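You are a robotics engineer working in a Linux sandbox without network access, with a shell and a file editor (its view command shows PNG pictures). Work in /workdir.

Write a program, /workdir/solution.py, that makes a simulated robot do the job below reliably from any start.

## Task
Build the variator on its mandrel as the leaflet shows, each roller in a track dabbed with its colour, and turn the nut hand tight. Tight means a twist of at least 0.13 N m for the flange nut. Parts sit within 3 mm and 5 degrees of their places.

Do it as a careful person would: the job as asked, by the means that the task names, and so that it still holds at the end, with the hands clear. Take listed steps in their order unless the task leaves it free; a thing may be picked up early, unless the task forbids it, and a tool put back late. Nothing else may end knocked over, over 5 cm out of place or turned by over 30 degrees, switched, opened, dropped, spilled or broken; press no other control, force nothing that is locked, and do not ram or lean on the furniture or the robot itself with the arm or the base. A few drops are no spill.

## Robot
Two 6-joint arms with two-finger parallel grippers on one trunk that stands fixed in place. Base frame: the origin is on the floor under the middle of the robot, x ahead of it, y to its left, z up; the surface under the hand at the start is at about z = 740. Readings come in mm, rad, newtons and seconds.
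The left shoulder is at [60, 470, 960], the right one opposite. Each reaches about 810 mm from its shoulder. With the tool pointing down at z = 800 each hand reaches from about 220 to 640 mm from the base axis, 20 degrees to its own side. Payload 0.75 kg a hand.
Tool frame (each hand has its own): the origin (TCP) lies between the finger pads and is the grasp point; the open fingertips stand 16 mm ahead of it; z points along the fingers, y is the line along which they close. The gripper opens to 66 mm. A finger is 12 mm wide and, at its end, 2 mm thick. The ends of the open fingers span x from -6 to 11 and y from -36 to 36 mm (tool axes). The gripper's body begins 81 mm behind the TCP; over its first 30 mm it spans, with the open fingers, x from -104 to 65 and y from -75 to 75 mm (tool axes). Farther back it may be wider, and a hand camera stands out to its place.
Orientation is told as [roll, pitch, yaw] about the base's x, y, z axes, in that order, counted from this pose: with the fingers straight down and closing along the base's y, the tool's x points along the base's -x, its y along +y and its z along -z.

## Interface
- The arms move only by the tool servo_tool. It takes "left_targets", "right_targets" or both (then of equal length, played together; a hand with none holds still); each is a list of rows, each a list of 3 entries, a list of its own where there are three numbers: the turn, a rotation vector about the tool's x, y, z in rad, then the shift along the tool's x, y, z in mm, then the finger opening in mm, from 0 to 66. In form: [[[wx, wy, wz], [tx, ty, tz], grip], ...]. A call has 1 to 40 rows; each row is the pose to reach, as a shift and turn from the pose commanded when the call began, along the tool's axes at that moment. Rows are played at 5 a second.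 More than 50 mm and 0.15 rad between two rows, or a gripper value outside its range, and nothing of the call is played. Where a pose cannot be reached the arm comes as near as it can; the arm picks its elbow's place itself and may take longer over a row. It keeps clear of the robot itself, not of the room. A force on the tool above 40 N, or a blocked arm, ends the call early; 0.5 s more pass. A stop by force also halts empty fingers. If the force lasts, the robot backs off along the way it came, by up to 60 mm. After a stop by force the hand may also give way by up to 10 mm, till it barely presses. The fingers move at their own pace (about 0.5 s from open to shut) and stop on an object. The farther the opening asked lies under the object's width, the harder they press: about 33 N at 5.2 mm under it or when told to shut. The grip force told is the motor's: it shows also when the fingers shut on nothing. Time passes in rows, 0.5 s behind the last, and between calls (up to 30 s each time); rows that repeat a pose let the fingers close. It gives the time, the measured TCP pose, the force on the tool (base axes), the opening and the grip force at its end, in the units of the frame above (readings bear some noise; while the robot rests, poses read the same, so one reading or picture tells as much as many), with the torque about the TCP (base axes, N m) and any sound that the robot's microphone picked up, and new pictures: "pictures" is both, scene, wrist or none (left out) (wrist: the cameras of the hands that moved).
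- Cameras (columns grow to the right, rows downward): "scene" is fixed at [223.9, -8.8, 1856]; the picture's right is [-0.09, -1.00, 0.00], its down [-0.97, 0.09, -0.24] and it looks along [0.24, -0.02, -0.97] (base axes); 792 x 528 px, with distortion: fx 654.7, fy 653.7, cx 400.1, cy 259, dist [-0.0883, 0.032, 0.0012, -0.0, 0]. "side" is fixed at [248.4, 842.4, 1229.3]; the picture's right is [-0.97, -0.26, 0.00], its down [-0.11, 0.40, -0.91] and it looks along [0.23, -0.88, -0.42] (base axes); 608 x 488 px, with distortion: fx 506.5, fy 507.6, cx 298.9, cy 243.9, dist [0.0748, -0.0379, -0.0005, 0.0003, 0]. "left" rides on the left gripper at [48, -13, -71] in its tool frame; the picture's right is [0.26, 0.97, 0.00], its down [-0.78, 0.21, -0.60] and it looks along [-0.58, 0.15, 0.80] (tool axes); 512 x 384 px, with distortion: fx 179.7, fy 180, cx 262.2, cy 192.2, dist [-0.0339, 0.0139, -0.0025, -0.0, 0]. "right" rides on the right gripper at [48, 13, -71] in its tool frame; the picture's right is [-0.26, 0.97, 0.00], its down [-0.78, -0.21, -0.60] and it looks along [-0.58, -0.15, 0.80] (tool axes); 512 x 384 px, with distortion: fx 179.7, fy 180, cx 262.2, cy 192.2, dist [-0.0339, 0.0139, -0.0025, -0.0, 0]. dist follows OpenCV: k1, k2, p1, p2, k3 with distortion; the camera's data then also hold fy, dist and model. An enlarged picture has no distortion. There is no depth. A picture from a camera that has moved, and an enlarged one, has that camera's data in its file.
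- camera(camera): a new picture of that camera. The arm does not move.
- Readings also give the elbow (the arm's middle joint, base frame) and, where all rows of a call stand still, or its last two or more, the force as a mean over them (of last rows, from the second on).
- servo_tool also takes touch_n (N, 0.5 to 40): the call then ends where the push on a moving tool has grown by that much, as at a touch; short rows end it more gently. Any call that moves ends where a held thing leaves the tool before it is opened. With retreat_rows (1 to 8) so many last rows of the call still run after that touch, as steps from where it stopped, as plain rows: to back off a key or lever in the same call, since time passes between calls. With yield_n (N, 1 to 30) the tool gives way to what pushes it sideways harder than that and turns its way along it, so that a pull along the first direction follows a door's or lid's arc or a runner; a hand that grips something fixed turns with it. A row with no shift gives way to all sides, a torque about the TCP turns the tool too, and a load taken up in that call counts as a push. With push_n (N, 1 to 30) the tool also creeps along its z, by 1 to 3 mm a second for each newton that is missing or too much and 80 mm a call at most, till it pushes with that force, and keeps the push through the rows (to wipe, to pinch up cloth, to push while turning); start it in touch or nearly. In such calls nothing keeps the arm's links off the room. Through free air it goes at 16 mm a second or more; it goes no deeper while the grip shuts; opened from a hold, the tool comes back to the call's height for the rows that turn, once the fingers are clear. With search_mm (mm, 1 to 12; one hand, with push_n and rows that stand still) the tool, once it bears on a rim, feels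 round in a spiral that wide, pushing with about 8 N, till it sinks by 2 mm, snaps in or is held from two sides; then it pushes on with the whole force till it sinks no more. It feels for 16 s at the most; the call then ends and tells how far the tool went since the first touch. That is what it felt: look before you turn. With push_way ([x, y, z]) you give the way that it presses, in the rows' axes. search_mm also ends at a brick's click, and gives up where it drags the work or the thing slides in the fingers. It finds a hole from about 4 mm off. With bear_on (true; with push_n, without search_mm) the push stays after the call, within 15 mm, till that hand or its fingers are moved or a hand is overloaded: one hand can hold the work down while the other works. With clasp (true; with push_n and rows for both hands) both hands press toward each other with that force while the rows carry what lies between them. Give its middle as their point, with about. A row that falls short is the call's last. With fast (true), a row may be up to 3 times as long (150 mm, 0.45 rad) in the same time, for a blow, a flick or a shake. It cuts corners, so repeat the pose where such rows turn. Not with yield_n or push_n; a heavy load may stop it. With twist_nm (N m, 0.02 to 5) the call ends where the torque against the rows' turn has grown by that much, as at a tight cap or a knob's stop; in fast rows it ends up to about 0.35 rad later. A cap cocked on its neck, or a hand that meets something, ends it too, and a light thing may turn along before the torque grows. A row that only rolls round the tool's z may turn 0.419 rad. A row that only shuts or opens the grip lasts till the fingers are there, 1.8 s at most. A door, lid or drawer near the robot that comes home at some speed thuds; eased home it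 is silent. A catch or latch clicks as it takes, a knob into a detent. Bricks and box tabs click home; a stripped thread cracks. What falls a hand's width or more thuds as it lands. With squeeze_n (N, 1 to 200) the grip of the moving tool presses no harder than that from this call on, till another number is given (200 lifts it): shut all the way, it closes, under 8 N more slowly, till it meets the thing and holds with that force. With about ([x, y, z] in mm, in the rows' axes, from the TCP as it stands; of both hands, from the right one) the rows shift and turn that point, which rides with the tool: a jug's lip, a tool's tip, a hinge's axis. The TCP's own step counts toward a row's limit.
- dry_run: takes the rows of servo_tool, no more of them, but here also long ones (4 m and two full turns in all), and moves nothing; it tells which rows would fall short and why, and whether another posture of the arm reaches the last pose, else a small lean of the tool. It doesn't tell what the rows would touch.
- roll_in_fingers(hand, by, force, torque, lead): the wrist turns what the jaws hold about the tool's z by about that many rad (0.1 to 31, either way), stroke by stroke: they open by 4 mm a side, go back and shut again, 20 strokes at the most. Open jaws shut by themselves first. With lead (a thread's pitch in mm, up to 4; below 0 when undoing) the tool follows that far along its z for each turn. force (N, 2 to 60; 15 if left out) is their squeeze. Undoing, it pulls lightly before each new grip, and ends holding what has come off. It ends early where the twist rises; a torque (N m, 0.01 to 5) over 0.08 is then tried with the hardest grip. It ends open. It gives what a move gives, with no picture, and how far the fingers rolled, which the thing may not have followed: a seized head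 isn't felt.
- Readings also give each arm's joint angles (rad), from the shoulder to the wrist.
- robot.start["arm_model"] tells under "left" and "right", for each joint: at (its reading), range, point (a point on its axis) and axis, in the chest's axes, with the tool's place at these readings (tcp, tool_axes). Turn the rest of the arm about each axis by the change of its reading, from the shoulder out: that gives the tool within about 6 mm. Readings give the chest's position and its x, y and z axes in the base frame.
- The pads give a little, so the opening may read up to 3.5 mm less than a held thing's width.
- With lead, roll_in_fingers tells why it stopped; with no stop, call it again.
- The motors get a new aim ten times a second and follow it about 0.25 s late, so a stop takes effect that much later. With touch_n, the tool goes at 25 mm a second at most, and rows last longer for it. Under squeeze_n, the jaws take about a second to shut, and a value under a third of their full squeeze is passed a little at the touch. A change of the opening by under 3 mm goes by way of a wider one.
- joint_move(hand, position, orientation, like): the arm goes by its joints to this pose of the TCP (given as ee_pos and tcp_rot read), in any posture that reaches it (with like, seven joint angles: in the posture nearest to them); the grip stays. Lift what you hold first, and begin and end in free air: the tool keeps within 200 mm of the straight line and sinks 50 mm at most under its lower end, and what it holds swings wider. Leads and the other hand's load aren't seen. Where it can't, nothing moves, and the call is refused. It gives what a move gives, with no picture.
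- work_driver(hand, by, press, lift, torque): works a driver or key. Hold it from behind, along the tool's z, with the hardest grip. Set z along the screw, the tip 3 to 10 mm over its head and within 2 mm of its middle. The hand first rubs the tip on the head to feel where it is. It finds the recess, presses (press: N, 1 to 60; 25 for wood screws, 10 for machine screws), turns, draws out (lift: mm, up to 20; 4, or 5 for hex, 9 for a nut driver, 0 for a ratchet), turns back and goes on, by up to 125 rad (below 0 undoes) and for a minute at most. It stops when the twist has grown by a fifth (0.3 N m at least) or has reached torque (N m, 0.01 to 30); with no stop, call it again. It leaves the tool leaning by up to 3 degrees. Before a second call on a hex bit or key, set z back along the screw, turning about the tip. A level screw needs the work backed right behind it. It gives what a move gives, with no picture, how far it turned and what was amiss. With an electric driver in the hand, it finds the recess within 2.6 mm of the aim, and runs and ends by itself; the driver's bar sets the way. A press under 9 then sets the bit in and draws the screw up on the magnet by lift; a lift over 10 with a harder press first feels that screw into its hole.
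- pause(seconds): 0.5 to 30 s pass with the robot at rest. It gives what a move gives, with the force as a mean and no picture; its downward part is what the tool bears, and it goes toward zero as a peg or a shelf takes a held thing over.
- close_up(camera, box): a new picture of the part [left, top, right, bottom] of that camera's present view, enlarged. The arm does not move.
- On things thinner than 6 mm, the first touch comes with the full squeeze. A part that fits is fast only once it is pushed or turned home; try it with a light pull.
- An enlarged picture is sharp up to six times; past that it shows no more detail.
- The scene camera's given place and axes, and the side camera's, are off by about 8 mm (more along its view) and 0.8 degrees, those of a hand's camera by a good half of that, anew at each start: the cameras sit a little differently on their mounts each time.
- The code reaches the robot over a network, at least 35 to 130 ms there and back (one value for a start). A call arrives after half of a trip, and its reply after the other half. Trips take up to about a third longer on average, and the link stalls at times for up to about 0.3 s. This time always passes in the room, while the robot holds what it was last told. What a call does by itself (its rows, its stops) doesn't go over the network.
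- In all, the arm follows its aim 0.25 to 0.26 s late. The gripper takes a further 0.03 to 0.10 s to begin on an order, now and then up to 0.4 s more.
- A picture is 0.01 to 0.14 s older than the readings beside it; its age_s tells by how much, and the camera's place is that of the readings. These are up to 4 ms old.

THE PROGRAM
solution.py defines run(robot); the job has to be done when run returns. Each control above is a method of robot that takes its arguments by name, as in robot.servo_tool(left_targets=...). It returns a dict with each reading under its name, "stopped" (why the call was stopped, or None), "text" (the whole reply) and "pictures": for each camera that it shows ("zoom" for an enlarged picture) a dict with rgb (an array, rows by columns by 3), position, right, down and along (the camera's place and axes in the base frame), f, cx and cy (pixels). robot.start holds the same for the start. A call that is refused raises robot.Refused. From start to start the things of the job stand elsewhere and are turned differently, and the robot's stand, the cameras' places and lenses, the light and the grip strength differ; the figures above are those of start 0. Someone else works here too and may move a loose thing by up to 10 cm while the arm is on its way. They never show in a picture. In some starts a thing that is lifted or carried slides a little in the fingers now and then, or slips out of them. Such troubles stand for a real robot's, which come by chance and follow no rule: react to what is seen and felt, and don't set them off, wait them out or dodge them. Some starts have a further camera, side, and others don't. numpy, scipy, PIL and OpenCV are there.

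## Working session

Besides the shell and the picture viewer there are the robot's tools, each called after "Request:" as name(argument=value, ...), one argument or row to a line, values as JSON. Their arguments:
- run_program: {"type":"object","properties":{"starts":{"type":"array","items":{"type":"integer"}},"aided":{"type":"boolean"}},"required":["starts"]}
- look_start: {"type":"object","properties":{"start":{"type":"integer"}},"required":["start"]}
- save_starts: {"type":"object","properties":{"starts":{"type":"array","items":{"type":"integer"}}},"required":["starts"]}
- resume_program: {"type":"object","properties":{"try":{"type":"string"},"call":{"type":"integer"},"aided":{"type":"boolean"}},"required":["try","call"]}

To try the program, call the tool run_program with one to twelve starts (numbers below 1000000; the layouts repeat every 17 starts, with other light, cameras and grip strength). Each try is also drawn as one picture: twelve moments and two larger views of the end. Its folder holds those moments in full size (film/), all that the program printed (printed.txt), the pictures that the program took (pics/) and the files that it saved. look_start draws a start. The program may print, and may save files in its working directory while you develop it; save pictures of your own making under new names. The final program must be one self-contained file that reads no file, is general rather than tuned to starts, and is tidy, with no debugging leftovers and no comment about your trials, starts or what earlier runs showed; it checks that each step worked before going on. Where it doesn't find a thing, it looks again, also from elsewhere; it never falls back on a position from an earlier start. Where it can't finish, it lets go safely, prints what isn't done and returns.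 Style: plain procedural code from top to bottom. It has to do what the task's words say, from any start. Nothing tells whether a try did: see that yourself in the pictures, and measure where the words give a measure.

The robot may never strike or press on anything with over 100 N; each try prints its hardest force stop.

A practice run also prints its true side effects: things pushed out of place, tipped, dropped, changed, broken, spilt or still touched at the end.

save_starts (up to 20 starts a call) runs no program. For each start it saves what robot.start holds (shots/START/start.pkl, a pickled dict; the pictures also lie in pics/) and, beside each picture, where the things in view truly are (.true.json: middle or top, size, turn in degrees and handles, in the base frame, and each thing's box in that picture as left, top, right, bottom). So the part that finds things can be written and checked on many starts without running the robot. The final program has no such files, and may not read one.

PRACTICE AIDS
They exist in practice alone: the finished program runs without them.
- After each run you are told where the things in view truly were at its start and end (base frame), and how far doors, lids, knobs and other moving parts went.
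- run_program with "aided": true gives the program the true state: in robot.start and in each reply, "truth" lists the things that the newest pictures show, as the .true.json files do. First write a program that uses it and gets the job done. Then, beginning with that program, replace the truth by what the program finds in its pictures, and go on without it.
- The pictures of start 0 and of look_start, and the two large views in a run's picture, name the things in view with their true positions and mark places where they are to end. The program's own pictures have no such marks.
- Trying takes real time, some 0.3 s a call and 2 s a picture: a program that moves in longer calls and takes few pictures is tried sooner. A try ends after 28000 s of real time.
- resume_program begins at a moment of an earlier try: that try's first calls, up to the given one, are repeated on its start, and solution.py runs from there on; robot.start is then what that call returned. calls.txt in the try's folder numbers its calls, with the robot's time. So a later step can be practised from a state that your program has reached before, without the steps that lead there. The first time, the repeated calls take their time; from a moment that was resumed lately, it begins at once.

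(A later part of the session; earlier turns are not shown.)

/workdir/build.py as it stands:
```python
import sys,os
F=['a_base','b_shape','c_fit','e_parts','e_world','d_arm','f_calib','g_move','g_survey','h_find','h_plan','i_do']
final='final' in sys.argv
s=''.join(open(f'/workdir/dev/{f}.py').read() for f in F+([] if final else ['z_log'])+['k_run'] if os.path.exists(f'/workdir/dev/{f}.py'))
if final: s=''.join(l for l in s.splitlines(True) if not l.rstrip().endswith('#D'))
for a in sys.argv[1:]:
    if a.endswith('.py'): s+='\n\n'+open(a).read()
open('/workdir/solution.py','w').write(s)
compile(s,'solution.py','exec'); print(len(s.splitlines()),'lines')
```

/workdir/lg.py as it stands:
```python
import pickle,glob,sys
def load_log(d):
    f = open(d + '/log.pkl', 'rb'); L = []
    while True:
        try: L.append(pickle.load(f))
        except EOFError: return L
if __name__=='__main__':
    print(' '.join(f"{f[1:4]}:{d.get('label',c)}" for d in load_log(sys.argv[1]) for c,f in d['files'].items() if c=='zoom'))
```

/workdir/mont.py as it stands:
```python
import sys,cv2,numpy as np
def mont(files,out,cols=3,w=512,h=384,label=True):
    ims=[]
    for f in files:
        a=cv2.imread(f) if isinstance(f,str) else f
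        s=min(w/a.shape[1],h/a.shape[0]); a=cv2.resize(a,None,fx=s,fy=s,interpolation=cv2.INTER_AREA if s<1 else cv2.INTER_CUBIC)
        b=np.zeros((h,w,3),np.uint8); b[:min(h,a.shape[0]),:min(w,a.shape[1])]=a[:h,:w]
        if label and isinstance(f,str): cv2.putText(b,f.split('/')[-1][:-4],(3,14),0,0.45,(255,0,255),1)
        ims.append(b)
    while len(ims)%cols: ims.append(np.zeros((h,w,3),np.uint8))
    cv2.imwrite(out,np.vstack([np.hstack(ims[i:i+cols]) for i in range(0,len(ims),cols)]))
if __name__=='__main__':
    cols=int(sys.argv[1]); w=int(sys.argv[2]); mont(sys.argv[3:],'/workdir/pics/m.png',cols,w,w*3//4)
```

```bash
cd /workdir; cat dev/f_calib.py dev/g_move.py dev/g_survey.py
```

```text
# ---------------------------------------------------------------- where the arms and their cameras truly are

# For each arm: shift and turn of its shoulder, offsets of its six joints, shift and turn of its camera.
ERROR_SPREAD = np.array([4] * 3 + [0.008] * 3 + [0.003, 0.006, 0.006] + [0.04] * 3 + [5] * 3 + [0.008] * 3)
CAL = {h: dict(error=np.zeros(18), belief=np.diag(ERROR_SPREAD ** -2), expected=np.zeros(18), mounts=[]) for h in HANDS}
SIGHTINGS = []


def shoulder_error(h, error):
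    return nudge(np.eye(4), error[:6], SHOULDER[h])


def tool_pose(h, q, error=None):
    error = CAL[h]["error"] if error is None else error
    return shoulder_error(h, error) @ forward(h, q + error[6:12])


def joints_for(h, T):
    error = CAL[h]["error"]
    return inverse(h, inv(shoulder_error(h, error)) @ T) - error[6:12]


def mount(h, error=None):
    error = CAL[h]["error"] if error is None else error
    return CAL[h]["mount"] @ pose(error[12:15], turn(error[15:]))


def camera_pose(picture):
    u, _, vt = np.linalg.svd(np.stack([picture["right"], picture["down"], picture["along"]], 1))
    return pose(picture["position"], u @ vt)


def place_view(v):
    """Puts a hand camera's view where the present knowledge of the arm says that it was taken."""
    v["q"] = inverse(v["hand"], v["told"] @ inv(CAL[v["hand"]]["mount"]))
    v["tool"] = tool_pose(v["hand"], v["q"])
    v["T"] = v["tool"] @ mount(v["hand"])
    v["fingers"] = [(fingers_shape(v["width"]), v["tool"], -0.8)]
    return v


def note_mount(h, reply):
    """Learns where the robot takes the camera to sit on the hand."""
    CAL[h]["mounts"].append(inv(forward(h, ARM[h]["q"])) @ camera_pose(reply["pictures"][h]))
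    T = np.mean(CAL[h]["mounts"], 0)
    u, _, vt = np.linalg.svd(T[:3, :3])
    CAL[h]["mount"] = pose(T[:3, 3], u @ vt)


def hand_view(h, picture):
    """A view from a hand's camera. Its pose is told more finely than the tool's, so the joints are reckoned from it."""
    return place_view(dict(make_view(picture, None), hand=h, told=camera_pose(picture), width=ARM[h]["width"]))


def fit_mount(h, views):
    """Finds how the camera sits on the hand from the outlines of the fingers, each view at another opening."""
    cal = CAL[h]
    prior, origin = np.diag(ERROR_SPREAD[12:] ** -2), cal["mount"][:3, 3]
    for v in views:
        v.update(T=cal["mount"], fingers=[], own=fingers_shape(v["width"]))
    tries = [[search(v, v["own"], [pose(depth * cal["mount"][:3, 2])], 12)[0] for v in views] for depth in range(-16, 17, 4)]
    T = pose(np.median([T[:3, 3] for _, T in max(tries, key=lambda found: sum(f[0] for f in found))], 0))
    for sigma in (9, 7, 5, 4, 3, 2, 2, 1.5, 1.2, 1, 1):
        H, b, score = np.zeros((6, 6)), np.zeros(6), 0.0
        for v in views:
            X, D = seen_edges(v, v["own"], T)
            X = apply(T, X)
            u, n, depth = edge_lines(v, X, D @ T[:3, :3].T)
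            offset, weight = match_edges(v, u, n, sigma)
            J = edge_jacobian(v, X, u, n, depth, origin)
            H, b = H + J.T * weight @ J / (8 * sigma ** 2), b + J.T * weight @ offset / (8 * sigma ** 2)
            score += weight.mean() / len(views)
        T = nudge(T, np.linalg.solve(H + prior, b - prior @ np.r_[apply(T, origin) - origin, rotvec(T[:3, :3])]), origin)
    if score > 0.55:
        D = inv(cal["mount"]) @ inv(T) @ cal["mount"]
        axes = np.kron(np.eye(2), cal["mount"][:3, :3])
        cal["error"][12:] = cal["expected"][12:] = np.r_[D[:3, 3], rotvec(D[:3, :3])]
        cal["belief"][12:, 12:] = prior + axes.T @ softened(H, 0.2, 0.002) @ axes
    return bool(score > 0.55)


def softened(H, mm, rad):
    """The weights of a measurement once a least error is allowed for."""
    return H @ np.linalg.inv(np.eye(6) + np.diag([mm ** 2] * 3 + [rad ** 2] * 3) @ H)


def note_sighting(thing, v, T, H):
    SIGHTINGS.append(dict(thing=thing, hand=v["hand"], told=v["told"], seen=inv(v["T"]) @ T, H=softened(H, 0.2, 0.002), rounds=0))


def mismatch(T, goal, point):
    """Shift of a point of a thing, and turn, from one pose to another."""
    return np.concatenate([(goal - T)[..., :3, :] @ np.append(point, 1), rotvec(goal[..., :3, :3] @ np.swapaxes(T[..., :3, :3], -1, -2))], -1)


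def calibrate():
    """Finds the arms' errors and the poses of the things that stand level, so that all sightings of these agree."""
    marks = list({id(s["thing"]): s["thing"] for s in SIGHTINGS}.values())
    for _ in range(3):
        size = 36 + 6 * len(marks)
        H, b = np.zeros((size, size)), np.zeros(size)
        for i, h in enumerate(HANDS):
            cal, arm = CAL[h], np.arange(18) + 18 * i
            H[np.ix_(arm, arm)] += cal["belief"]
            b[arm] += cal["belief"] @ (cal["expected"] - cal["error"])
            for j, thing in enumerate(marks):
                mine = [s for s in SIGHTINGS if s["hand"] == h and s["thing"] is thing]
                if not mine:
                    continue
                q, seen = inverse(h, np.array([s["told"] for s in mine]) @ inv(cal["mount"])), np.array([s["seen"] for s in mine])
                r = np.array([mismatch(thing["T"], tool_pose(h, q, e) @ mount(h, e) @ seen, thing["shape"]["middle"])
                              for e in cal["error"] + 1e-5 * np.eye(19, 18, -1)])
                k = np.ix_(*[np.r_[arm, np.arange(6) + 36 + 6 * j]] * 2)
                for n, s in enumerate(mine):
                    J = np.hstack([(r[1:, n] - r[0, n]).T / 1e-5, -np.eye(6)])
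                    s["misfit"] = r[0, n] @ s["H"] @ r[0, n]
                    weighted = J.T @ s["H"] / (1 + s["misfit"] / 30 * (s["rounds"] > 0))
                    s["rounds"] += 1
                    H[k] += weighted @ J
                    b[k[1][0]] -= weighted @ r[0, n]
        for j, thing in enumerate(marks):
            k, T = np.arange(6) + 36 + 6 * j, thing["T"]
            belief = spread(100, 0.1, 0.02, 100)
            H[np.ix_(k, k)] += belief
            b[k] += belief @ np.r_[0, 0, TABLE - T[2, 3], np.cross(T[:3, 2], UP)]
        step = np.linalg.solve(H, b)
        for i, h in enumerate(HANDS):
            CAL[h]["error"] += step[18 * i:18 * i + 18]
        for j, thing in enumerate(marks):
            thing["T"] = nudge(thing["T"], step[36 + 6 * j:42 + 6 * j], apply(thing["T"], thing["shape"]["middle"]))


# ---------------------------------------------------------------- keeping clear of things on the way

PARKED = {h: pose([330, y, 1020], DOWN) for h, y in zip(HANDS, (400, -400))}
BODY = np.array([(x, y, -81, 4) for x in (-22, -11, 0, 11, 22) for y in np.linspace(-76, 76, 13)]
                + [(x, y, -108, 5) for x in (-22, 22) for y in (-76, -50, 50, 76)]
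                + [(x, y, z, 5) for x, z in ((45, -83), (54, -77), (62, -70), (69, -82), (55, -93), (34, -90)) for y in (-24, -8, 8, 24)]
                + [(x, y, z, 5) for x, z in ((-99, -102), (-108, -122), (-77, -110), (-55, -119), (-38, -125)) for y in (-22, -7, 7, 22)]
                + [(0, 0, z, 45) for z in (-135, -165, -200)], float)


def hand_points(opening):
    """Points on the hand, each with the gap that it needs."""
    s = np.array([0, 2, 4, 7, 10, 14, 19, 25, 32, 40, 50, 62, 75, 88])[:, None, None, None]
    across, outer, side = np.linspace(0, 1, 5)[:, None, None], np.array([0, 1])[:, None], np.array([-1, 1])
    wide = np.minimum(s, 72)
    x = -1.26 - 0.369 * wide + across * (10 + 0.561 * wide)
    y = side * (opening / 2 - 0.09 + 0.105 * s + outer * np.minimum(1.74 + 0.351 * s, 22))
    return np.vstack([np.stack(np.broadcast_arrays(x, y, 15.19 - s, 0.2 + 0.035 * s), -1).reshape(-1, 4), BODY])


def part_points(part):
    """Points on a part, in its own frame."""
    return np.vstack([part["shape"]["hull"], part["shape"]["X"][::4]])


def clearance(poses, points, solids, floor=True):
    """The least gap to spare between points that ride on any of the poses and the things around."""
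    poses = np.reshape(poses, (-1, 4, 4))
    X = points[:, :3] @ np.swapaxes(poses[:, :3, :3], 1, 2) + poses[:, None, :3, 3]
    needed = points[:, 3] if points.shape[1] > 3 else np.zeros(len(points))
    return (gaps(X.reshape(-1, 3), solids, 14 + needed.max(), floor).reshape(X.shape[:2]) - needed).min()


def strain(h, T):
    """How awkward tool poses are for an arm; infinite where it does not reach them."""
    q0, q1, q2, q3, q4, q5 = np.moveaxis(joints_for(h, T), -1, 0)
    bend = q2 - CRANK
    ok = (bend > 0.57) & (bend < 2.5) & (np.abs(q0) < 1.9) & (q1 < 1.19) & (np.abs(q3) < 1.9) & (q4 > 0.3) & (q4 < 2.05) & (np.abs(q5) < 2.85)
    cost = 6 * (1 + T[..., 2, 2]) + 6 * np.maximum(0.85 - bend, 0) + 3 * np.maximum(0.6 - q4, 0) + 0.4 * q3 ** 2 + 0.1 * q5 ** 2
    return np.where(ok, cost, np.inf)


def within_reach(h, T):
    """The pose, drawn in toward the shoulder as far as it has to be."""
    wrist = T[:3, 3] - HAND * T[:3, 2] - SHOULDER[h]
    beyond = np.hypot(*wrist[:2]) - np.sqrt(592 ** 2 - wrist[2] ** 2)
    return shifted(T, -max(beyond, 0) * unit(wrist * [1, 1, 0]))


def plumb(h, T, rise):
    """The joints along the way straight up from a pose."""
    return [joints_for(h, within_reach(h, shifted(T, z * UP))) for z in np.linspace(0, rise, int(abs(rise) / 18) + 2)]


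def here(h):
    return tool_pose(h, ARM[h]["q"])


def go(h, path, **options):
    reply = follow(h, path, **options)
    if reply["stopped"]:
        raise Setback(reply["stopped"])
    return reply


def is_parked(h):
    return np.linalg.norm(here(h)[:3, 3] - PARKED[h][:3, 3]) < 60


def travel(h, T, **options):
    """Moves one hand to a pose, once the other is out of the way."""
    for other in HANDS:
        if other != h and not is_parked(other):
            carry(other, PARKED[other])
    return carry(h, T, **options)


def carry(h, T, **options):
    """Up, across and down, no higher than the things between require."""
    start, part = here(h), ARM[h]["held"]
    points, solids = hand_points(ARM[h]["width"]), others(part)
    if part:
        points = np.vstack([points, np.insert(apply(part["in_hand"], part_points(part)), 3, 0, 1)])
    for z in np.arange(max(start[2, 3], T[2, 3]), 1200, 15):
        rise, fall = plumb(h, start, z - start[2, 3]), plumb(h, T, z - T[2, 3])[::-1]
        across = np.linspace(rise[-1], fall[0], 2 * steps_between(h, rise[-1], fall[0], 30) + 1)
        poses = tool_pose(h, across)
        ends = min(clearance(poses[[0, -1]], points, solids), 12)
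        if z > 1020 or (ends > 4 and clearance(poses, points, solids) > ends - 2):
            break
    path = rise[1:] * int(z > start[2, 3] + 2) + fall[:1] + fall[1:] * int(z > T[2, 3] + 2)
    return go(h, path, stride=28 if part else 40, **options)


def settle(h, T, point, near=0.3, tries=4):
    """Brings a point of the tool exactly to where it is at the pose T, if possible without reversing the big joints."""
    weight = 1 / np.array([0.2, 0.2, 0.4, 0.005, 0.005, 0.005])
    for k in range(tries + 1):
        q = ARM[h]["q"]
        miss = mismatch(T, tool_pose(h, q + 1e-4 * np.eye(7, 6, -1)), point)
        off = max(np.hypot(*miss[0, :2]), abs(miss[0, 2]) / 1.6, np.linalg.norm(miss[0, 3:]) / 0.04)
        if off < near or k == tries:
            return off
        J, way = (miss[1:] - miss[0]).T / 1e-4 * weight[:, None], ARM[h]["way"] * [1, 1, 1, 0, 0, 0]
        best = lsq_linear(J, -miss[0] * weight, (np.where(way > 0, 0, -np.inf), np.where(way < 0, 0, np.inf)), method="bvls")
        go(h, [q + best.x if best.cost < 4 else joints_for(h, T)], stride=8)


# ---------------------------------------------------------------- taking pictures

def zoom(h, box):
    picture = W["robot"].close_up(camera=h, box=[int(b) for b in box])["pictures"]["zoom"]
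    return dict(hand_view(h, picture), n=picture["n"])  #D
    return hand_view(h, picture)


def look(h, X, radius):
    """An enlarged picture of what lies within the radius of a point."""
    lens = W["lens", h]
    u, depth = project(dict(lens, T=here(h) @ mount(h)), np.array(X, float))
    off = (u - lens["c"]) / lens["f"]
    u = lens["c"] + lens["f"] * off * (1 - 0.025 * min(off @ off, 4))
    half = np.clip(lens["f"] * radius / max(depth, radius) * np.sqrt(1 + off @ off), 32, 186) * np.array([4 / 3, 1])
    u = np.clip(u, half + 1, lens["size"] - half - 1)
    return zoom(h, np.r_[u - half, u + half])


def viewpoint(h, X, distance, lowest, earlier=(), spare=20):
    """A pose from which a hand's camera has a good view of a point, unlike the earlier ones: (cost, pose)."""
    facing = np.arctan2(*(X - SHOULDER[h])[1::-1])
    yaw, tilt, far = (a.ravel() for a in np.meshgrid(facing + np.radians(np.arange(-90, 91, 15)), np.radians([-15, 0, 15, 30, 42]), [1, 1.25, 1.6, 2, 2.6]))
    R = tool_axes(yaw, tilt)
    eye = CAL[h]["mount"][:3, 3]
    sight = R @ unit(np.array([-0.17, -0.006 * eye[1], 1.0]))
    poses = pose(X - sight * (far * distance)[:, None] - R @ eye, R)
    cost = 0.5 * strain(h, poses) + 5 * np.log(far) + 3 * (1 + sight[:, 2]) + np.where(poses[:, 2, 3] < lowest, np.inf, 0)
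    for T in earlier:
        cost += 5 * np.exp(-(np.linalg.norm(poses[:, :3, :3] - T[:3, :3], axis=(1, 2)) / 0.9) ** 2)
    points, solids = hand_points(66), others()
    if LEAFLET["T"] is None:
        cost[poses[:, 0, 3] > 560] = np.inf
    ring = X + 14 * np.array([(1, 0, 0), (0, 1, 0), (-1, 0, 0), (0, -1, 0)])
    around = [(m, T) for m, T in solids if np.linalg.norm(apply(T, m["middle"]) - X) > 30]
    best = np.inf, None
    for k in np.argsort(cost):
        if cost[k] >= best[0]:
            break
        if clearance(poses[k], points + [0, 0, 0, spare], solids) > 0:
            blocked = sum(hidden(m, apply(inv(T), ring), apply(inv(T) @ poses[k], eye)) for m, T in around if m["radius"] > 20) > 0
            best = min(best, (cost[k] + 4 * np.mean(blocked), poses[k]), key=lambda b: b[0])
    return best


# ---------------------------------------------------------------- a map of the table

MAP = dict(T=pose([520, 50, TABLE + 20009], [[0, -1, 0], [-1, 0, 0], [0, 0, -1]]), f=10000.0, c=np.array([270.0, 165.0]))
SURVEY = dict(left=((350, 380, 0, -5), (380, 190, -20, -10), (490, 420, 10, -5), (510, 160, -40, 5)),
              right=((360, -290, 10, -10), (340, -100, 0, -10), (520, -350, 20, -5), (520, -110, 50, 15)))
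TILES = ([85, 0, 285, 150], [240, 0, 440, 150], [85, 115, 285, 265], [240, 115, 440, 265])


def map_of(views):
    """Blends views into one picture of the table from straight above, 2 mm to the pixel."""
    cells = on_level(MAP, np.stack(np.meshgrid(np.arange(0, 544, 4) + 1.5, np.arange(0, 332, 4) + 1.5), -1), TABLE + 9)
    fine = on_level(MAP, np.stack(np.meshgrid(np.arange(544), np.arange(332)), -1), TABLE + 9)
    total, weights = np.zeros((332, 544, 3)), np.zeros((332, 544, 1))
    for v in views:
        seen = in_sight(place_view(v), cells.reshape(-1, 3), []).reshape(cells.shape[:2]).astype(np.uint8)
        inside = np.clip(cv2.distanceTransform(seen, cv2.DIST_L2, 3) - 1, 0, 5) ** 2
        steep = unit(v["T"][:3, 3] - cells)[..., 2].clip(0) ** 16
        weight = cv2.resize(inside * steep, (544, 332))[..., None]
        total += weight * sample(v, project(v, fine)[0])
        weights += weight
    chart = make_view(dict(rgb=total / (weights + 1e-12), f=MAP["f"], cx=MAP["c"][0], cy=MAP["c"][1]), MAP["T"])
    return dict(chart, points=fine, grain=0.5, covered=weights[..., 0] > 0)


def overview(hands=HANDS):
    """Pictures of the whole table from above."""
    views = []
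    for h in hands:
        for x, y, yaw, tilt in SURVEY[h]:
            note_mount(h, travel(h, pose([x, y, 1000], tool_axes(np.radians(yaw), np.radians(tilt))), pictures="wrist"))
            views += [zoom(h, box) for box in TILES]
            if not CAL[h].get("fingers"):
                shots = []
                for opening in (14, 40, 66):
                    set_fingers(h, opening)
                    shots.append(zoom(h, [152, 130, 372, 295]))
                CAL[h]["fingers"] = fit_mount(h, shots)
    return views


def peaks(value, apart, most):
    """The table's points at the highest peaks of a map, at least so many mm apart."""
    value, found = value.astype(np.float32), []
    while len(found) < most and value.max() > 0:
        y, x = np.unravel_index(value.argmax(), value.shape)
        found.append(on_level(MAP, [x, y], TABLE + 9))
        cv2.circle(value, (int(x), int(y)), int(apart / 2), 0, -1)
    return found


def tint(rgb):
    """Colour without brightness: red against green and blue against green."""
    logs = np.log(np.asarray(rgb, np.float32) + 4)
    return logs[..., [0, 2]] - logs[..., 1:2]


def mat_tint(chart):
    X = chart["points"]
    return np.median(tint(chart["rgb"] / 64)[chart["covered"] & (X[..., 0] > 380) & (np.abs(X[..., 1]) < 450) & (tint(chart["rgb"] / 64)[..., 0] < -0.15)], 0)


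def mandrel_spots(chart):
    """Where the map shows the most blue in a ring as large as the mandrel's base."""
    colour = tint(chart["rgb"] / 64)
    blue = (colour[..., 1] > mat_tint(chart)[1] + 0.33) & (colour[..., 0] < -0.1)
    r = np.hypot(*np.mgrid[-45:46, -45:46]) * 2
    share = cv2.filter2D(blue.astype(np.float32), -1, ((r > 50) & (r < 88)).astype(np.float32))
    X = chart["points"]
    return peaks(share * (X[..., 0] > 270) * (X[..., 0] < 740), 120, 3)


def leaning(T, angle, pivot, count=4):
    """The pose and its like, tipped by the angle to several sides."""
    return [T] + [nudge(T, np.r_[0, 0, 0, angle * rz(2 * np.pi * k / count)[0]], pivot) for k in range(count)]


def sight_mandrel(v, T, reach):
    """Looks for the mandrel's round part in one view, then for its base; gives score, pose and weights."""
    m, middle = MANDREL["shape"], T[:3, 3] + 50 * UP
    on_base = m["X"][:, 2] < 20
    top, base = (dict(m, X=m["X"][k], D=m["D"][k], sides=sides) for k, sides in ((~on_base, m["sides"]), (on_base, m["sides"][:0])))
    guesses = [shifted(L, k * (middle - v["T"][:3, 3])) for L in leaning(T, 0.07, middle) for k in (-0.07, -0.025, 0.025, 0.07)]
    starts = [T] + [G for _, G in search(v, top, guesses, reach, shrink=4)[:4]]
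    R, score, count, H = max((fit([v], top, G, spread(10, 10, 4, 1), sigmas=(7, 5, 3.5, 2.5, 1.5, 1)) for G in starts), key=lambda f: f[1] * (f[2] > 80))
    turns = search(v, base, [R @ pose(R=rz(a)) for a in np.radians(np.arange(-90, 90, 3))], 2, shrink=4)
    fits = [fit([v], m, G, spread(10, 10, 4, 5), sigmas=(5, 3.5, 2.5, 1.5, 1, 1)) for G in [R] + [G for _, G in turns[:2]]]
    R, score, count, H = max(fits, key=lambda f: f[1])
    return score * (count > 120), R, H


def learn_arms(chart):
    """Each hand looks at the mandrel from several sides; this tells both its place and the errors of the arms."""
    spots = mandrel_spots(chart)
    for h in HANDS:
        earlier, good = [], 0
        while good < 4 and len(earlier) < 9:
            known = MANDREL["T"] is not None
            X = MANDREL["T"][:3, 3] + 45 * UP if known else spots[len(earlier) // 2 % len(spots)] + 35 * UP
            _, T = viewpoint(h, X, 235, 850 if good > 1 else 935, earlier, spare=20 if good > 1 else 40)
            earlier.append(T)
            note_mount(h, travel(h, T, pictures="wrist"))
            v = look(h, X, 105 if good else 150)
            score, T, H = sight_mandrel(v, MANDREL["T"] if known else pose(X - 44 * UP), 30 if good > 1 else 75)
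            note("mandrel", v, [(MANDREL["shape"], T)], score)  #D
            if score > 0.62:
                MANDREL["T"] = MANDREL["T"] if known else T
                note_sighting(MANDREL, v, T, H)
                calibrate()
                good += 1
        if good < 2:
            raise Setback("the mandrel was not found")


def find_boards(views):
    """Finds the boards and the leaflet; the boards' edges also refine what is known of the arms."""
    chart = map_of(views)
    yaws = np.radians(np.arange(-21, 22, 3))
    for h, y in zip(HANDS, (330, -210)):
        board = BOARDS[h]
        T = search(chart, board["shape"], [pose([500, y, TABLE], rz(a)) for a in yaws], 170, shrink=1, most=200)[0][1]
        board["T"] = fit([chart], board["shape"], T, spread(10, 0.01, 0.01, 5), sigmas=(3, 2, 1.5, 1))[0]
        for v in views:
            T, score, count, H = fit([v], board["shape"], board["T"], spread(4, 4, 0.7, 1), others(board), sigmas=(3, 2, 1.5, 1))
            if score > 0.6 and count > 60:
                note_sighting(board, v, T, H)
    calibrate()
    chart = map_of(views)
    LEAFLET["T"] = search(chart, LEAFLET["shape"], [pose([720, 60, TABLE], rz(a)) for a in np.radians(np.arange(-22, 23, 2))], 150, shrink=1, most=200)[0][1]
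    return chart
```

```bash
cd /workdir; cat dev/h_find.py dev/h_plan.py
```

```text
# ---------------------------------------------------------------- finding the parts

def colour_of(v, m, T):
    """The colour of what a view shows within a shape's outline."""
    middle, eye = apply(T, m["middle"]), v["T"][:3, 3]
    grid = np.stack(np.meshgrid(*[np.linspace(-1, 1, 26)] * 2), -1).reshape(-1, 2) * m["radius"]
    across = np.linalg.svd((middle - eye)[None])[2][1:]
    X = middle + grid @ across
    X = X[hidden(m, apply(inv(T), eye + 2 * (X - eye)), apply(inv(T), eye), 0.6)]
    X = X[in_sight(v, X, [])]
    return np.median(sample(v, project(v, X)[0][None])[0], 0) if len(X) else np.zeros(3)


def views_of(views, X, radius, most=2):
    """The views that show the surroundings of a point, the steepest first."""
    ring = X + radius * np.array([(0, 0, 0), (1, 0, 0), (0, 1, 0), (-1, 0, 0), (0, -1, 0)])
    rated = [(in_sight(v, ring, []).mean() * 3 + unit(v["T"][:3, 3] - X)[2], k) for k, v in enumerate(views)]
    return [views[k] for rating, k in sorted(rated, reverse=True)[:most] if rating > 1.8]


def table_mask(chart):
    """Which cells of the map belong to the table top."""
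    mat = (np.linalg.norm(tint(chart["rgb"] / 64) - mat_tint(chart), axis=2) < 0.17) & chart["covered"]
    count, labels, stats, _ = cv2.connectedComponentsWithStats(cv2.morphologyEx(mat.astype(np.uint8), cv2.MORPH_OPEN, np.ones((5, 5))))
    points = [np.argwhere(labels == k)[:, ::-1] for k in range(1, count) if stats[k, 4] > 0.15 * stats[1:, 4].max()]
    points += [project(MAP, apply(b["T"], b["shape"]["hull"]))[0] for b in BOARDS.values()]
    return cv2.fillConvexPoly(np.zeros(mat.shape, np.uint8), cv2.convexHull(np.vstack(points).astype(np.int32)), 1)


def unexplained(chart):
    """How much each cell of the map looks like a small thing that is not known yet."""
    logs = np.log(chart["rgb"].astype(np.float32) / 64 + 25)
    gx, gy = cv2.Sobel(logs, -1, 1, 0), cv2.Sobel(logs, -1, 0, 1)
    free = cv2.erode(table_mask(chart) * chart["covered"], np.ones((7, 7)))
    for m, T in others(*BOARDS.values()):
        X = apply(T, m["hull"])
        hull = cv2.convexHull(project(MAP, X)[0].round().astype(np.int32))
        cv2.polylines(cv2.fillConvexPoly(free, hull, 0), [hull], True, 0, int(3 + 0.12 * min(X[:, 2].max() - TABLE, 70)))
    for h, board in BOARDS.items():
        cv2.polylines(free, [project(MAP, apply(board["T"], board["shape"]["hull"][4:8]))[0].round().astype(np.int32)], True, 0, 5)
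        for x, y, r, z in PEGS[h]:
            cv2.circle(free, tuple(project(MAP, apply(board["T"], [x, y, 9]))[0].round().astype(int).tolist()), int(r / 2 + z / 10 + 1), 0, -1)
    xx, yy, xy = (cv2.GaussianBlur((a * b).sum(2) * free, (0, 0), 3.5) for a, b in ((gx, gx), (gy, gy), (gx, gy)))
    return np.sqrt(np.maximum((xx + yy) / 2 - np.hypot((xx - yy) / 2, xy), 0)) * free


def rest_guesses(k, X):
    """The ways in which a kind of part may lie at a spot."""
    return [resting(k["shape"], rz(np.radians(yaw)) @ R, X) for R, yaws in k["rests"] for yaw in yaws]


def pixels_per_mm(v, T):
    return v["f"] / np.linalg.norm(v["T"][:3, 3] - T[:3, 3])


def best_fit(views, m, starts, solids, belief, expected=None):
    """Fits a shape from each of the starts; gives the best score and pose."""
    sigmas = np.clip(np.array([1.3, 0.9, 0.55, 0.3, 0.15, 0.15]) * pixels_per_mm(views[0], starts[0]), [3, 2, 1.5, 1.2, 1, 1], 10)
    fits = [fit(views, m, T, belief, solids, sigmas, expected) for T in starts]
    full = [0.3 * len(seen_edges(dict(views[0], fingers=[]), m, f[0])[0]) for f in fits]
    return max(((score * min(1, count / max(n, 20)), T) for (T, score, count, _), n in zip(fits, full)), key=lambda f: f[0])


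def match(views, k, guesses, reach, solids):
    """The best of the guesses about a part, each slid up to reach mm and fitted: (score, pose)."""
    v, m = views[0], k["shape"]
    shrink = int(np.clip(round(pixels_per_mm(v, guesses[0]) * (1.6 if k["leans"] else 0.6)), 1, 6))
    found = search(v, m, guesses, reach, solids, shrink)
    if k["leans"]:
        tipped = [L for _, T in found[:3] for a in (0.5, 1.1) for L in leaning(T, a * k["leans"], apply(T, m["middle"]), 6)[1:]]
        tipped = [resting(m, L[:3, :3], apply(L, m["middle"])) for L in tipped]
        found = sorted(found + search(v, m, tipped, 12, solids, shrink), key=lambda f: -f[0])
    starts = [T for _, T in found[:6]] or guesses[:1]
    firm = best_fit(views, m, starts, solids, spread(5, 0.08, 0.1, 15))
    loose = best_fit(views, m, [firm[1]] + starts[:3], solids, spread(5, 4, 8, 15))
    return loose if loose[0] > firm[0] + (0 if k["leans"] else 0.07) else firm


def read_colour(rgb):
    """Blue or yellow."""
    return "blue" if rgb[2] > rgb[0] else "yellow"


def adopt(k, T, v):
    """Takes a fitted pose as that of a missing part of its kind."""
    colour = read_colour(colour_of(v, k["shape"], T)) if k is ROLLER else None
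    missing = [p for p in parts_of(k) if p["T"] is None]
    part = next((p for p in missing if p["colour"] == colour), missing[0])
    part.update(T=T, colour=colour, views=[v])


def missing_kinds():
    return [k for k in KINDS if any(p["T"] is None and not p.get("held") for p in parts_of(k))]


def examine(X, radius, kinds, earlier=()):
    """Takes a close look at a spot, and notes the missing part that lies there."""
    size = max(k["shape"]["radius"] for k in kinds)
    rated = {h: viewpoint(h, X, 150 + size, 830, earlier) for h in HANDS}
    h = min(HANDS, key=lambda h: rated[h][0] + 1.5 * is_parked(h))
    if rated[h][1] is None:
        return None
    travel(h, rated[h][1])
    if ARM[h]["width"] < 55:
        set_fingers(h, 66)
    v = look(h, X, radius + size)
    results = [(*match([v], k, rest_guesses(k, X), radius, others()), k) for k in kinds]
    score, T, k = max(results, key=lambda r: r[0])
    note("examine " + k["name"], v, [(k["shape"], T)], [r[0] for r in results], X=X, kinds=[k["name"] for k in kinds], radius=radius)  #D
    if score > 0.55:
        adopt(k, T, v)
    return rated[h][1]


def check_stands(views):
    for h in HANDS:
        for k, home in STANDS[h]:
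            T = BOARDS[h]["T"] @ home
            near = views_of(views, T[:3, 3], 20)
            score, T = best_fit(near, k["shape"], [T @ pose(R=rz(np.radians(a))) for a in k["rests"][0][1][:4]], others(), spread(1.5, 0.08, 0.1, 2))
            note("stand " + k["name"], None, [], score)  #D
            if score > 0.42:
                adopt(k, T, near[0])


def find_parts(views, chart, most=12):
    """Looks closely at whatever the map shows that could be a missing part."""
    for k in [k for k in missing_kinds() if k["leans"]]:
        rated = []
        for y in (380, 100, -180, -400):
            X = search(chart, k["shape"], [pose([500, y, TABLE + 5], rz(a)) for a in np.radians(range(0, 120, 15))], 230)[0][1][:3, 3]
            near = views_of(views, X + 20 * UP, 50)
            if near and all(np.linalg.norm(X - T[:3, 3]) > 30 for _, T in rated):
                rated.append(match(near, k, rest_guesses(k, X), 25, others()))
        score, T = max(rated, key=lambda r: r[0])
        note("map " + k["name"], None, [], score)  #D
        if score > 0.55:
            adopt(k, T, views_of(views, T[:3, 3], 50)[0])
    strange = unexplained(chart)
    note("map", chart, [], 0)  #D
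    while most > 0 and any(not k["leans"] for k in missing_kinds()):
        spots = peaks(strange, 30, min(most, sum(p["T"] is None for p in PARTS)))
        most -= max(len(spots), 1)
        for X in sorted(spots, key=lambda X: X[1] * (1 if is_parked("left") else -1)):
            cv2.circle(strange, tuple(project(MAP, X)[0].round().astype(int).tolist()), 10, 0, -1)
            kinds = [k for k in missing_kinds() if not k["leans"]]
            if kinds and gaps(X[None], [(p["shape"], p["T"]) for p in PARTS if p["T"] is not None])[0] > 2:
                examine(X, 20, kinds)


def survey():
    views = overview()
    learn_arms(map_of(views))
    chart = find_boards(views)
    W["table"] = cv2.distanceTransform(table_mask(chart), cv2.DIST_L2, 3) * 2
    check_stands(views)
    find_parts(views, chart)


# ---------------------------------------------------------------- choosing grips, and stops on the way

LEG = 10.0
COLUMN = np.array([0, 3, 7, 12, 18, 26, 36, 48, 62, 78, 95])


def column(T, rise):
    return shifted(T, np.append(COLUMN[COLUMN < rise], rise)[:, None] * UP)


def rate_grips(states, holds, floors, rise):
    """The cost for each hand, pose of a part and grip; infinite out of reach or where the hand would meet the floor."""
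    T = states[:, None] @ np.array([g["G"] for g in holds])
    corners = np.array([[(x, y, z) for x, z, half in ((-1.3, 15.2, 2), (8.7, 15.2, 2), (62, -66, 0), (-99, -97, 0), (0, -77, 76))
                         for y in (-half - g["width"] / 2 * (z > 0), half + g["width"] / 2 * (z > 0))] for g in holds])
    ok = (T[..., 2, 2] < -0.45) & (np.einsum("snj,nkj->snk", T[..., 2, :3], corners).min(2) + T[..., 2, 3] > floors[:, None])
    cost = np.full((2,) + ok.shape, np.inf)
    for i, h in enumerate(HANDS):
        cost[i][ok] = np.maximum(strain(h, T[ok]), strain(h, shifted(T[ok], rise * UP)))
    return cost


def room_to_take(part, T, grip):
    """How wide the fingers can open to take a part at the tool pose T, and what it costs; infinite if there is no room."""
    around = others(part)
    if clearance(T, hand_points(grip["width"]), around) > 0:
        for margin, cost in ((6, 0), (4, 0.5), (2.2, 1.5)):
            points, poses = hand_points(grip["width"] + 2 * margin), column(T, 40)
            if clearance(poses, points, around + [(part["shape"], T @ inv(grip["G"]))]) > 0:
                loose = [(p["shape"], p["T"]) for p in PARTS if p is not part and p["T"] is not None and not p["seated"]]
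                return cost + 2 * (clearance(poses, points, loose, floor=False) < 2), grip["width"] + 2 * margin
    return np.inf, None


def room_to_leave(part, T, grip, rise):
    """How far above its place a part has to be let go for the fingers to keep clear, and what it costs."""
    points, around = np.vstack([hand_points(grip["width"]), hand_points(grip["width"] + 7)[:-len(BODY)]]), others(part)
    for lift in range(6):
        if clearance(shifted(T, lift * UP), points, around) > 0:
            if clearance(column(shifted(T, lift * UP), rise), points, around) > 0:
                return 0.3 * lift, lift
            break
    return np.inf, None


def free_spots(part):
    """Places spread over the table where a part can be put down between two grips."""
    x, y = (a.ravel() for a in np.meshgrid(np.arange(290, 620, 15.0), np.arange(-390, 440, 15.0)))
    X, size = np.stack([x, y, 0 * x], 1), part["shape"]["radius"]
    X[:, 2] = ground(X)
    u = project(MAP, X)[0].round().astype(int)
    room = np.minimum(gaps(X + 4 * UP, others(part, *BOARDS.values()), 90, floor=False), W["table"][u[:, 1], u[:, 0]] - 15)
    for h, board in BOARDS.items():
        Y = apply(inv(board["T"]), X)[:, :2]
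        edge = np.abs((np.abs(Y) - [140, 110]).max(1))
        room = np.minimum(room, np.min([edge + 10] + [np.hypot(*(Y - (x, y)).T) - r + 8 for x, y, r, _ in PEGS[h]], 0))
    spots = []
    for anchor in ((360, 0), (460, 0), (400, 170), (400, -170), (430, 330), (430, -330)):
        merit = np.minimum(room - size, 55) - 0.3 * np.hypot(x - anchor[0], y - anchor[1]) - 8 * (X[:, 2] > TABLE)
        k = np.where(room > size + 20, merit, -np.inf).argmax()
        if room[k] > size + 20 and all(np.linalg.norm(X[k] - s) > 45 for s in spots):
            spots.append(X[k])
    return spots


def stops_for(part):
    """The poses in which a part may lie on the way, those in which it may be let go, and which of the first each of the second leads to."""
    k, m = part["kind"], part["shape"]
    lying, let_go, leads, costs = [], [], [], []
    yaws = pose(R=rz(np.radians(np.arange(0, 360, 30 if len(k["rests"]) > 1 else 120))))
    for X in free_spots(part):
        for n, (R, _) in enumerate(k["rests"]):
            tips = [turn(a * axis) for a in k["tips"] * (n == 0) if a for axis in np.vstack([np.eye(3)[:2], -np.eye(3)[:2]])]
            poses = [pose(X) @ yaws @ pose(-X) @ resting(m, tip @ R, X) for tip in [LEVEL] + tips]
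            leads += [len(yaws) * len(lying) + np.arange(len(yaws))] * len(poses)
            costs += [np.full(len(yaws), 2 * (n > 0) + 5 * np.linalg.norm(rotvec(tip))) for tip in [LEVEL] + tips]
            lying.append(poses[0])
            let_go += poses
    return [np.concatenate(a) if a else None for a in (lying, let_go, leads, costs)]


def rise_over(k):
    """How far above its seat a part hovers before it is lowered."""
    return 22 + k["mouth"] - k["seat"] if is_any(k, ROLLER, SLIDER) else 148 - k["seat"]


def plan(part, goals, held=None, with_stops=False):
    """The cheapest way to bring a part to one of the goals; gives its first leg, with the cost of the whole.

    held: the hand and the grip, if the part is in one already."""
    k = part["kind"]
    holds = k["grips"] + ([held[1]] if held else [])
    goals = (np.array(goals)[:, None] @ k["same"]).reshape(-1, 4, 4)
    starts, ends, leads, costs = part["T"][None], goals, np.zeros(0, int), np.zeros(0)
    take = rate_grips(starts, holds, np.array([TABLE]), 40)
    leave = rate_grips(goals, holds, np.full(len(goals), TABLE), rise_over(k))
    if with_stops:
        lying, let_go, leads, costs = stops_for(part)
        if lying is None:
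            return dict(cost=np.inf)
        take = np.concatenate([take, rate_grips(lying, holds, ground(lying[:, :3, 3]), 40)], 1)
        leave = np.concatenate([leave, rate_grips(let_go, holds, ground(let_go[:, :3, 3]) - 3, 40)], 1)
        starts, ends = np.concatenate([starts, lying]), np.concatenate([goals, let_go])
    take += LEG + np.array([g["cost"] for g in holds])
    if held:
        take[:, 0], take[:, :, -1] = np.inf, np.inf
        take[HANDS.index(held[0]), 0, -1] = LEG
    G, checked = np.array([g["G"] for g in holds]), {}
    for _ in range(600):
        worth = np.r_[np.zeros(len(goals)), np.full(len(leads), np.inf)]
        for _ in range(4 if with_stops else 1):
            onward = (leave + worth[:, None]).min(1)
            value = (take + onward[:, None]).min((0, 2))
            used, worth = worth, np.r_[worth[:len(goals)], value[1 + leads] + costs]
        if not np.isfinite(value[0]):
            break
        legs, s, changed = [], 0, False
        while not changed and len(legs) < 5:
            i, g = np.unravel_index((take[:, s] + onward).argmin(), onward.shape)
            e = (leave[i, :, g] + used).argmin()
            if ("take", s, g) not in checked:
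                cost, checked["take", s, g] = (0, None) if held and s == 0 else room_to_take(part, starts[s] @ G[g], holds[g])
                take[:, s, g] += cost
                changed |= cost > 0
            if ("leave", e, g) not in checked:
                T = ends[e] @ G[g]
                cost, lift = room_to_leave(part, T, holds[g], rise_over(k) if e < len(goals) else 40)
                alike = [(e, g)] if e >= len(goals) else np.argwhere(np.abs((goals[:, None, :3] @ G[:, :, 2:]) - T[:3, 2:]).max((2, 3)) < 0.01)
                for e2, g2 in alike:
                    if ("leave", e2, g2) not in checked and holds[g2]["width"] == holds[g]["width"] and abs((ends[e2] @ G[g2])[:3, 1] @ T[:3, 1]) > 0.999:
                        checked["leave", e2, g2] = lift
                        leave[:, e2, g2] += cost
                changed |= cost > 0
            legs.append(dict(hand=HANDS[i], grip=holds[g], opening=checked["take", s, g], to=ends[e], lift=checked["leave", e, g], home=e < len(goals)))
            if e < len(goals):
                break
            s = 1 + leads[e - len(goals)]
        if not changed:
            return dict(legs[0], cost=value[0], legs=legs)
    return dict(cost=np.inf) if with_stops else plan(part, goals[::len(k["same"])], held, True)


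def goals_for(part):
    """Where on the mandrel a part may go now."""
    k, M = part["kind"], MANDREL["T"]
    if not is_any(k, ROLLER, PLATE, SLIDER):
        return [M @ pose([0, 0, k["seat"]], rz(a)) for a in np.radians(np.arange(0, 120, 15) if k is PULLEY else [0])]
    face = parts_of(PULLEY)[0]
    axis = pose(np.append(face["T"][:2, 3], M[2, 3]), rz(yaw_of(face["T"])))
    if k is PLATE:
        return [pose(M[:3, 3] + k["seat"] * UP, axis[:3, :3])]
    if k is ROLLER:
        places = [axis @ pose(R=rz(a)) @ pose([31.2, 0, k["seat"]], ALONG_Y) for a, dab in zip(TRACKS, face["dabs"]) if dab == part["colour"]]
    else:
        places = [axis @ pose(R=rz(n * THIRD)) @ pose([44, 0, k["seat"]]) for n in range(3)]
    return [T for T in places if all(np.linalg.norm(T[:3, 3] - p["T"][:3, 3]) > 15 for p in parts_of(k) if p["seated"])]


def yaw_of(T):
    return np.arctan2(T[1, 0], T[0, 0])


def about_shaft(angle):
    return pose(MANDREL["T"][:3, 3]) @ pose(R=rz(angle)) @ pose(-MANDREL["T"][:3, 3])


def turning_parts():
    return [p for p in PARTS if p["seated"] and is_any(p["kind"], PULLEY, ROLLER, PLATE, SLIDER)]


def spin_model(angle):
    for p in turning_parts():
        p["T"] = about_shaft(angle) @ p["T"]


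def next_move(k):
    """The best thing to do for the parts of a kind that are not yet seated: a leg for one of them, or a turn of the pulley first."""
    waiting = sorted((p for p in parts_of(k) if not p["seated"] and p["T"] is not None), key=lambda p: -np.linalg.norm(p["T"][:2, 3] - MANDREL["T"][:2, 3]))
    if k is ROLLER:
        waiting = list({p["colour"]: p for p in waiting}.values())
    options = [dict(plan(p, goals_for(p)), part=p) for p in waiting if goals_for(p)]
    best = min(options, key=lambda o: o["cost"], default=dict(cost=np.inf))
    if is_any(k, ROLLER, SLIDER) and best["cost"] > 2 * LEG:
        centre = MANDREL["T"][:3, 3]
        for h in HANDS:
            facing = np.arctan2(*(SHOULDER[h] - centre)[1::-1])
            angle, _ = min(((wrap(facing - np.arctan2(*(T[:3, 3] - centre)[1::-1])), n) for n, p in enumerate(waiting) for T in goals_for(p)), key=lambda a: abs(a[0]))
            if abs(angle) > 0.1 and np.linalg.norm((SHOULDER[h] - centre)[:2]) < 740:
                spin_model(angle)
                cost = min(plan(p, goals_for(p))["cost"] for p in waiting if goals_for(p)) + 0.6 * LEG
                spin_model(-angle)
                if cost < best["cost"]:
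                    best = dict(cost=cost, turn=angle)
    return best


def plan_stroke(part, holds, angle, hands=HANDS):
    """A grip with which a hand can turn a part on the shaft by as much of the angle as possible."""
    angles = np.linspace(0, angle, int(abs(angle) / 0.085) + 2)
    arcs = (about_shaft(angles) @ part["T"])[:, None] @ np.array([g["G"] for g in holds])
    options = []
    for h in hands:
        cost = np.maximum(strain(h, arcs), strain(h, shifted(arcs, 35 * UP)))
        count = np.isfinite(np.cumsum(cost, 0)).sum(0)
        options += [(cost[:n, g].mean() - 12 * abs(angles[n - 1]) + 2 * is_parked(h), h, g, n) for g, n in enumerate(count) if n > 1]
    still = others(part, *turning_parts()) if part["kind"] is not NUT else others(part)
    for _, h, g, n in sorted(options)[:300]:
        cost, opening = room_to_take(part, arcs[0, g], holds[g])
        if cost < np.inf and clearance(arcs[:n, g], hand_points(opening), still) > 0:
            return dict(hand=h, grip=holds[g], opening=opening, angle=angles[n - 1])
    raise Setback("no way to turn the " + part["kind"]["name"])
```

```bash
cd /workdir; cat dev/z_log.py dev/k_run.py dv.py; nproc; free -m; df -h /workdir | tail -1
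```

```text
import pickle, time, os


class Logged:
    def __init__(self, robot):
        self.robot, self.start, self.Refused, self.n, self.calls, self.t = robot, robot.start, robot.Refused, 0, 0, 0
        self.keep('start', {}, robot.start)

    def keep(self, tag, kw, r):
        d = {k: v for k, v in r.items() if k not in ('pictures',)}
        self.t = r.get('time_s', self.t)
        d['pictures'] = {c: {k: v for k, v in p.items() if k != 'rgb'} for c, p in r.get('pictures', {}).items()}
        d.update(tag=tag, args=kw, files={}, call=self.calls, cpu=time.process_time(), wall=time.time())
        for c, p in r.get('pictures', {}).items():
            if c == 'zoom':
                self.n += 1
                d['files'][c] = f = 'v%03d.png' % self.n
                cv2.imwrite(f, p['rgb'][..., ::-1], [cv2.IMWRITE_PNG_COMPRESSION, 1])
                p['n'] = self.n
        pickle.dump(d, open('log.pkl', 'ab'))

    def __getattr__(self, name):
        def call(**kw):
            r = getattr(self.robot, name)(**kw)
            self.calls += 1
            self.keep(name, kw, r)
            return r
        return call


def state():
    return dict(CAL=CAL, ARM={h: dict(a, held=None if a['held'] is None else [p is a['held'] for p in PARTS].index(True)) for h, a in ARM.items()},
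                W={k: v for k, v in W.items() if k != 'robot' and k != 'table'},
                things=[{k: v for k, v in t.items() if k not in ('shape', 'kind', 'views')} for t in THINGS])


def restore(s):
    for h in HANDS:
        CAL[h].update(s['CAL'][h]); ARM[h].update(s['ARM'][h])
        if ARM[h]['held'] is not None: ARM[h]['held'] = PARTS[ARM[h]['held']]
    W.update(s['W'])
    for t, u in zip(THINGS, s['things']): t.update(u)


def say(*a):
    r = W['robot']
    line = ' '.join(np.array2string(np.asarray(x, float), precision=2, suppress_small=True, max_line_width=200) if isinstance(x, (np.ndarray, list, tuple, float, np.floating)) else str(x) for x in a)
    open('trace.txt', 'a').write('%4d %5.0f %s\n' % (r.calls, r.t, line))


def note(tag, v, items, score, **kw):
    r = W['robot']
    say(tag, 'v%s' % (v or {}).get('n', ''), score)
    if v is not None and 'n' in v:
        pickle.dump(dict(tag=tag, n=v['n'], call=r.calls, score=score, view={k: x for k, x in v.items() if isinstance(k, str) and k not in ('rgb', 'fingers')},
                         items=[([i for i, t in enumerate(THINGS) if t['shape'] is m][0], T) for m, T in items], things=[t['T'] for t in THINGS], **kw), open('notes.pkl', 'ab'))
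    elif v is not None:
        cv2.imwrite('map%03d.png' % r.calls, (v['rgb'] // 64).astype(np.uint8)[..., ::-1])


def checkpoint(tag):
    say('CHECKPOINT', tag, 'cpu', time.process_time())
    pickle.dump(dict(state(), table=W.get('table')), open('ck%04d.pkl' % W['robot'].calls, 'wb'))


def run(robot):
    robot = Logged(robot)  #D
    W["robot"] = robot
    take_in(robot.start)
    for h in HANDS:
        picture = robot.start["pictures"][h]
        W["lens", h] = dict(f=picture["f"], c=np.array([picture["cx"], picture["cy"]]), size=np.array([512, 384]))
        note_mount(h, robot.start)
    survey()
    checkpoint("survey")
    print([k["name"] for k in missing_kinds()])
import sys,glob,pickle,time
import numpy as np,cv2
from lg import load_log
from mont import mont
np.set_printoptions(linewidth=200,suppress=True,precision=2)
import os
for f in ('a_base','b_shape','c_fit','e_parts','e_world','d_arm','f_calib','g_move','g_survey','h_find','h_plan','i_do'):
    if os.path.exists(f'/workdir/dev/{f}.py'): exec(compile(open(f'/workdir/dev/{f}.py').read(),f'dev/{f}.py','exec'))
camT=camera_pose
def raw(v): return (v['rgb']//64).astype(np.uint8)
def draw(v,items,scale=1,others=()):
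    im=cv2.resize(np.ascontiguousarray(raw(v)[...,::-1]),None,fx=scale,fy=scale,interpolation=cv2.INTER_CUBIC)
    for m,T in items:
        X,D=seen_edges(v,m,T,others)
        if len(X)==0: continue
        u,n,_=edge_lines(v,apply(T,X),D@T[:3,:3].T); o,w=match_edges(v,u,n,1.0)
        for p,ww in zip(u,w): cv2.circle(im,tuple((((p+0.5)*scale-0.5)*16).astype(int)),14,(0,255,0) if ww>0.4 else (255,0,255),-1,cv2.LINE_AA,4)
    cv2.putText(im,v.get('name',''),(3,14),0,0.5,(0,0,255),1)
    return im
def rundir(s): return glob.glob(f'/workdir/runs/01[34]_start{s}')[0]
def load_survey(s):
    run=rundir(s); L=load_log(run); V={}
    SIGHTINGS.clear()
    for h in HANDS:
        CAL[h].update(error=np.zeros(18), belief=np.diag(ERROR_SPREAD ** -2), expected=np.zeros(18))
        d=[d for d in L if d['tag']=='servo_tool' and h in d['pictures']][0]
        CAL[h]['mount']=inv(pose(d[h+'_ee_pos'],Rotation.from_euler('xyz',d[h+'_tcp_rot']).as_matrix()@DOWN))@camT(d['pictures'][h])
    for d in L:
        if d['tag']=='servo_tool': take_in(d)
        if d['tag']=='close_up':
            kind,h=d['label'].split(); p=dict(d['pictures']['zoom']); p['rgb']=cv2.imread(run+'/'+d['files']['zoom'])[...,::-1]
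            v=hand_view(h,p); v['name']=f"{s}/{d['files']['zoom'][1:4]}"; V.setdefault(kind,[]).append(v)
    return V,L[0]['truth']
def truth_pose(t): return shifted(pose(t['centre'],rz(np.radians(t['yaw']))),[0,0,-t['size'][2]/2])
def note(*a,**k): pass
2
               total        used        free      shared  buff/cache   available
Mem:            3984         353        3598          13         259        3631
Swap:              0           0           0
/dev/vda        252G  2.8G   79G   4% /
```

```bash
cd /workdir; python3 build.py
```

```text
1531 lines
```

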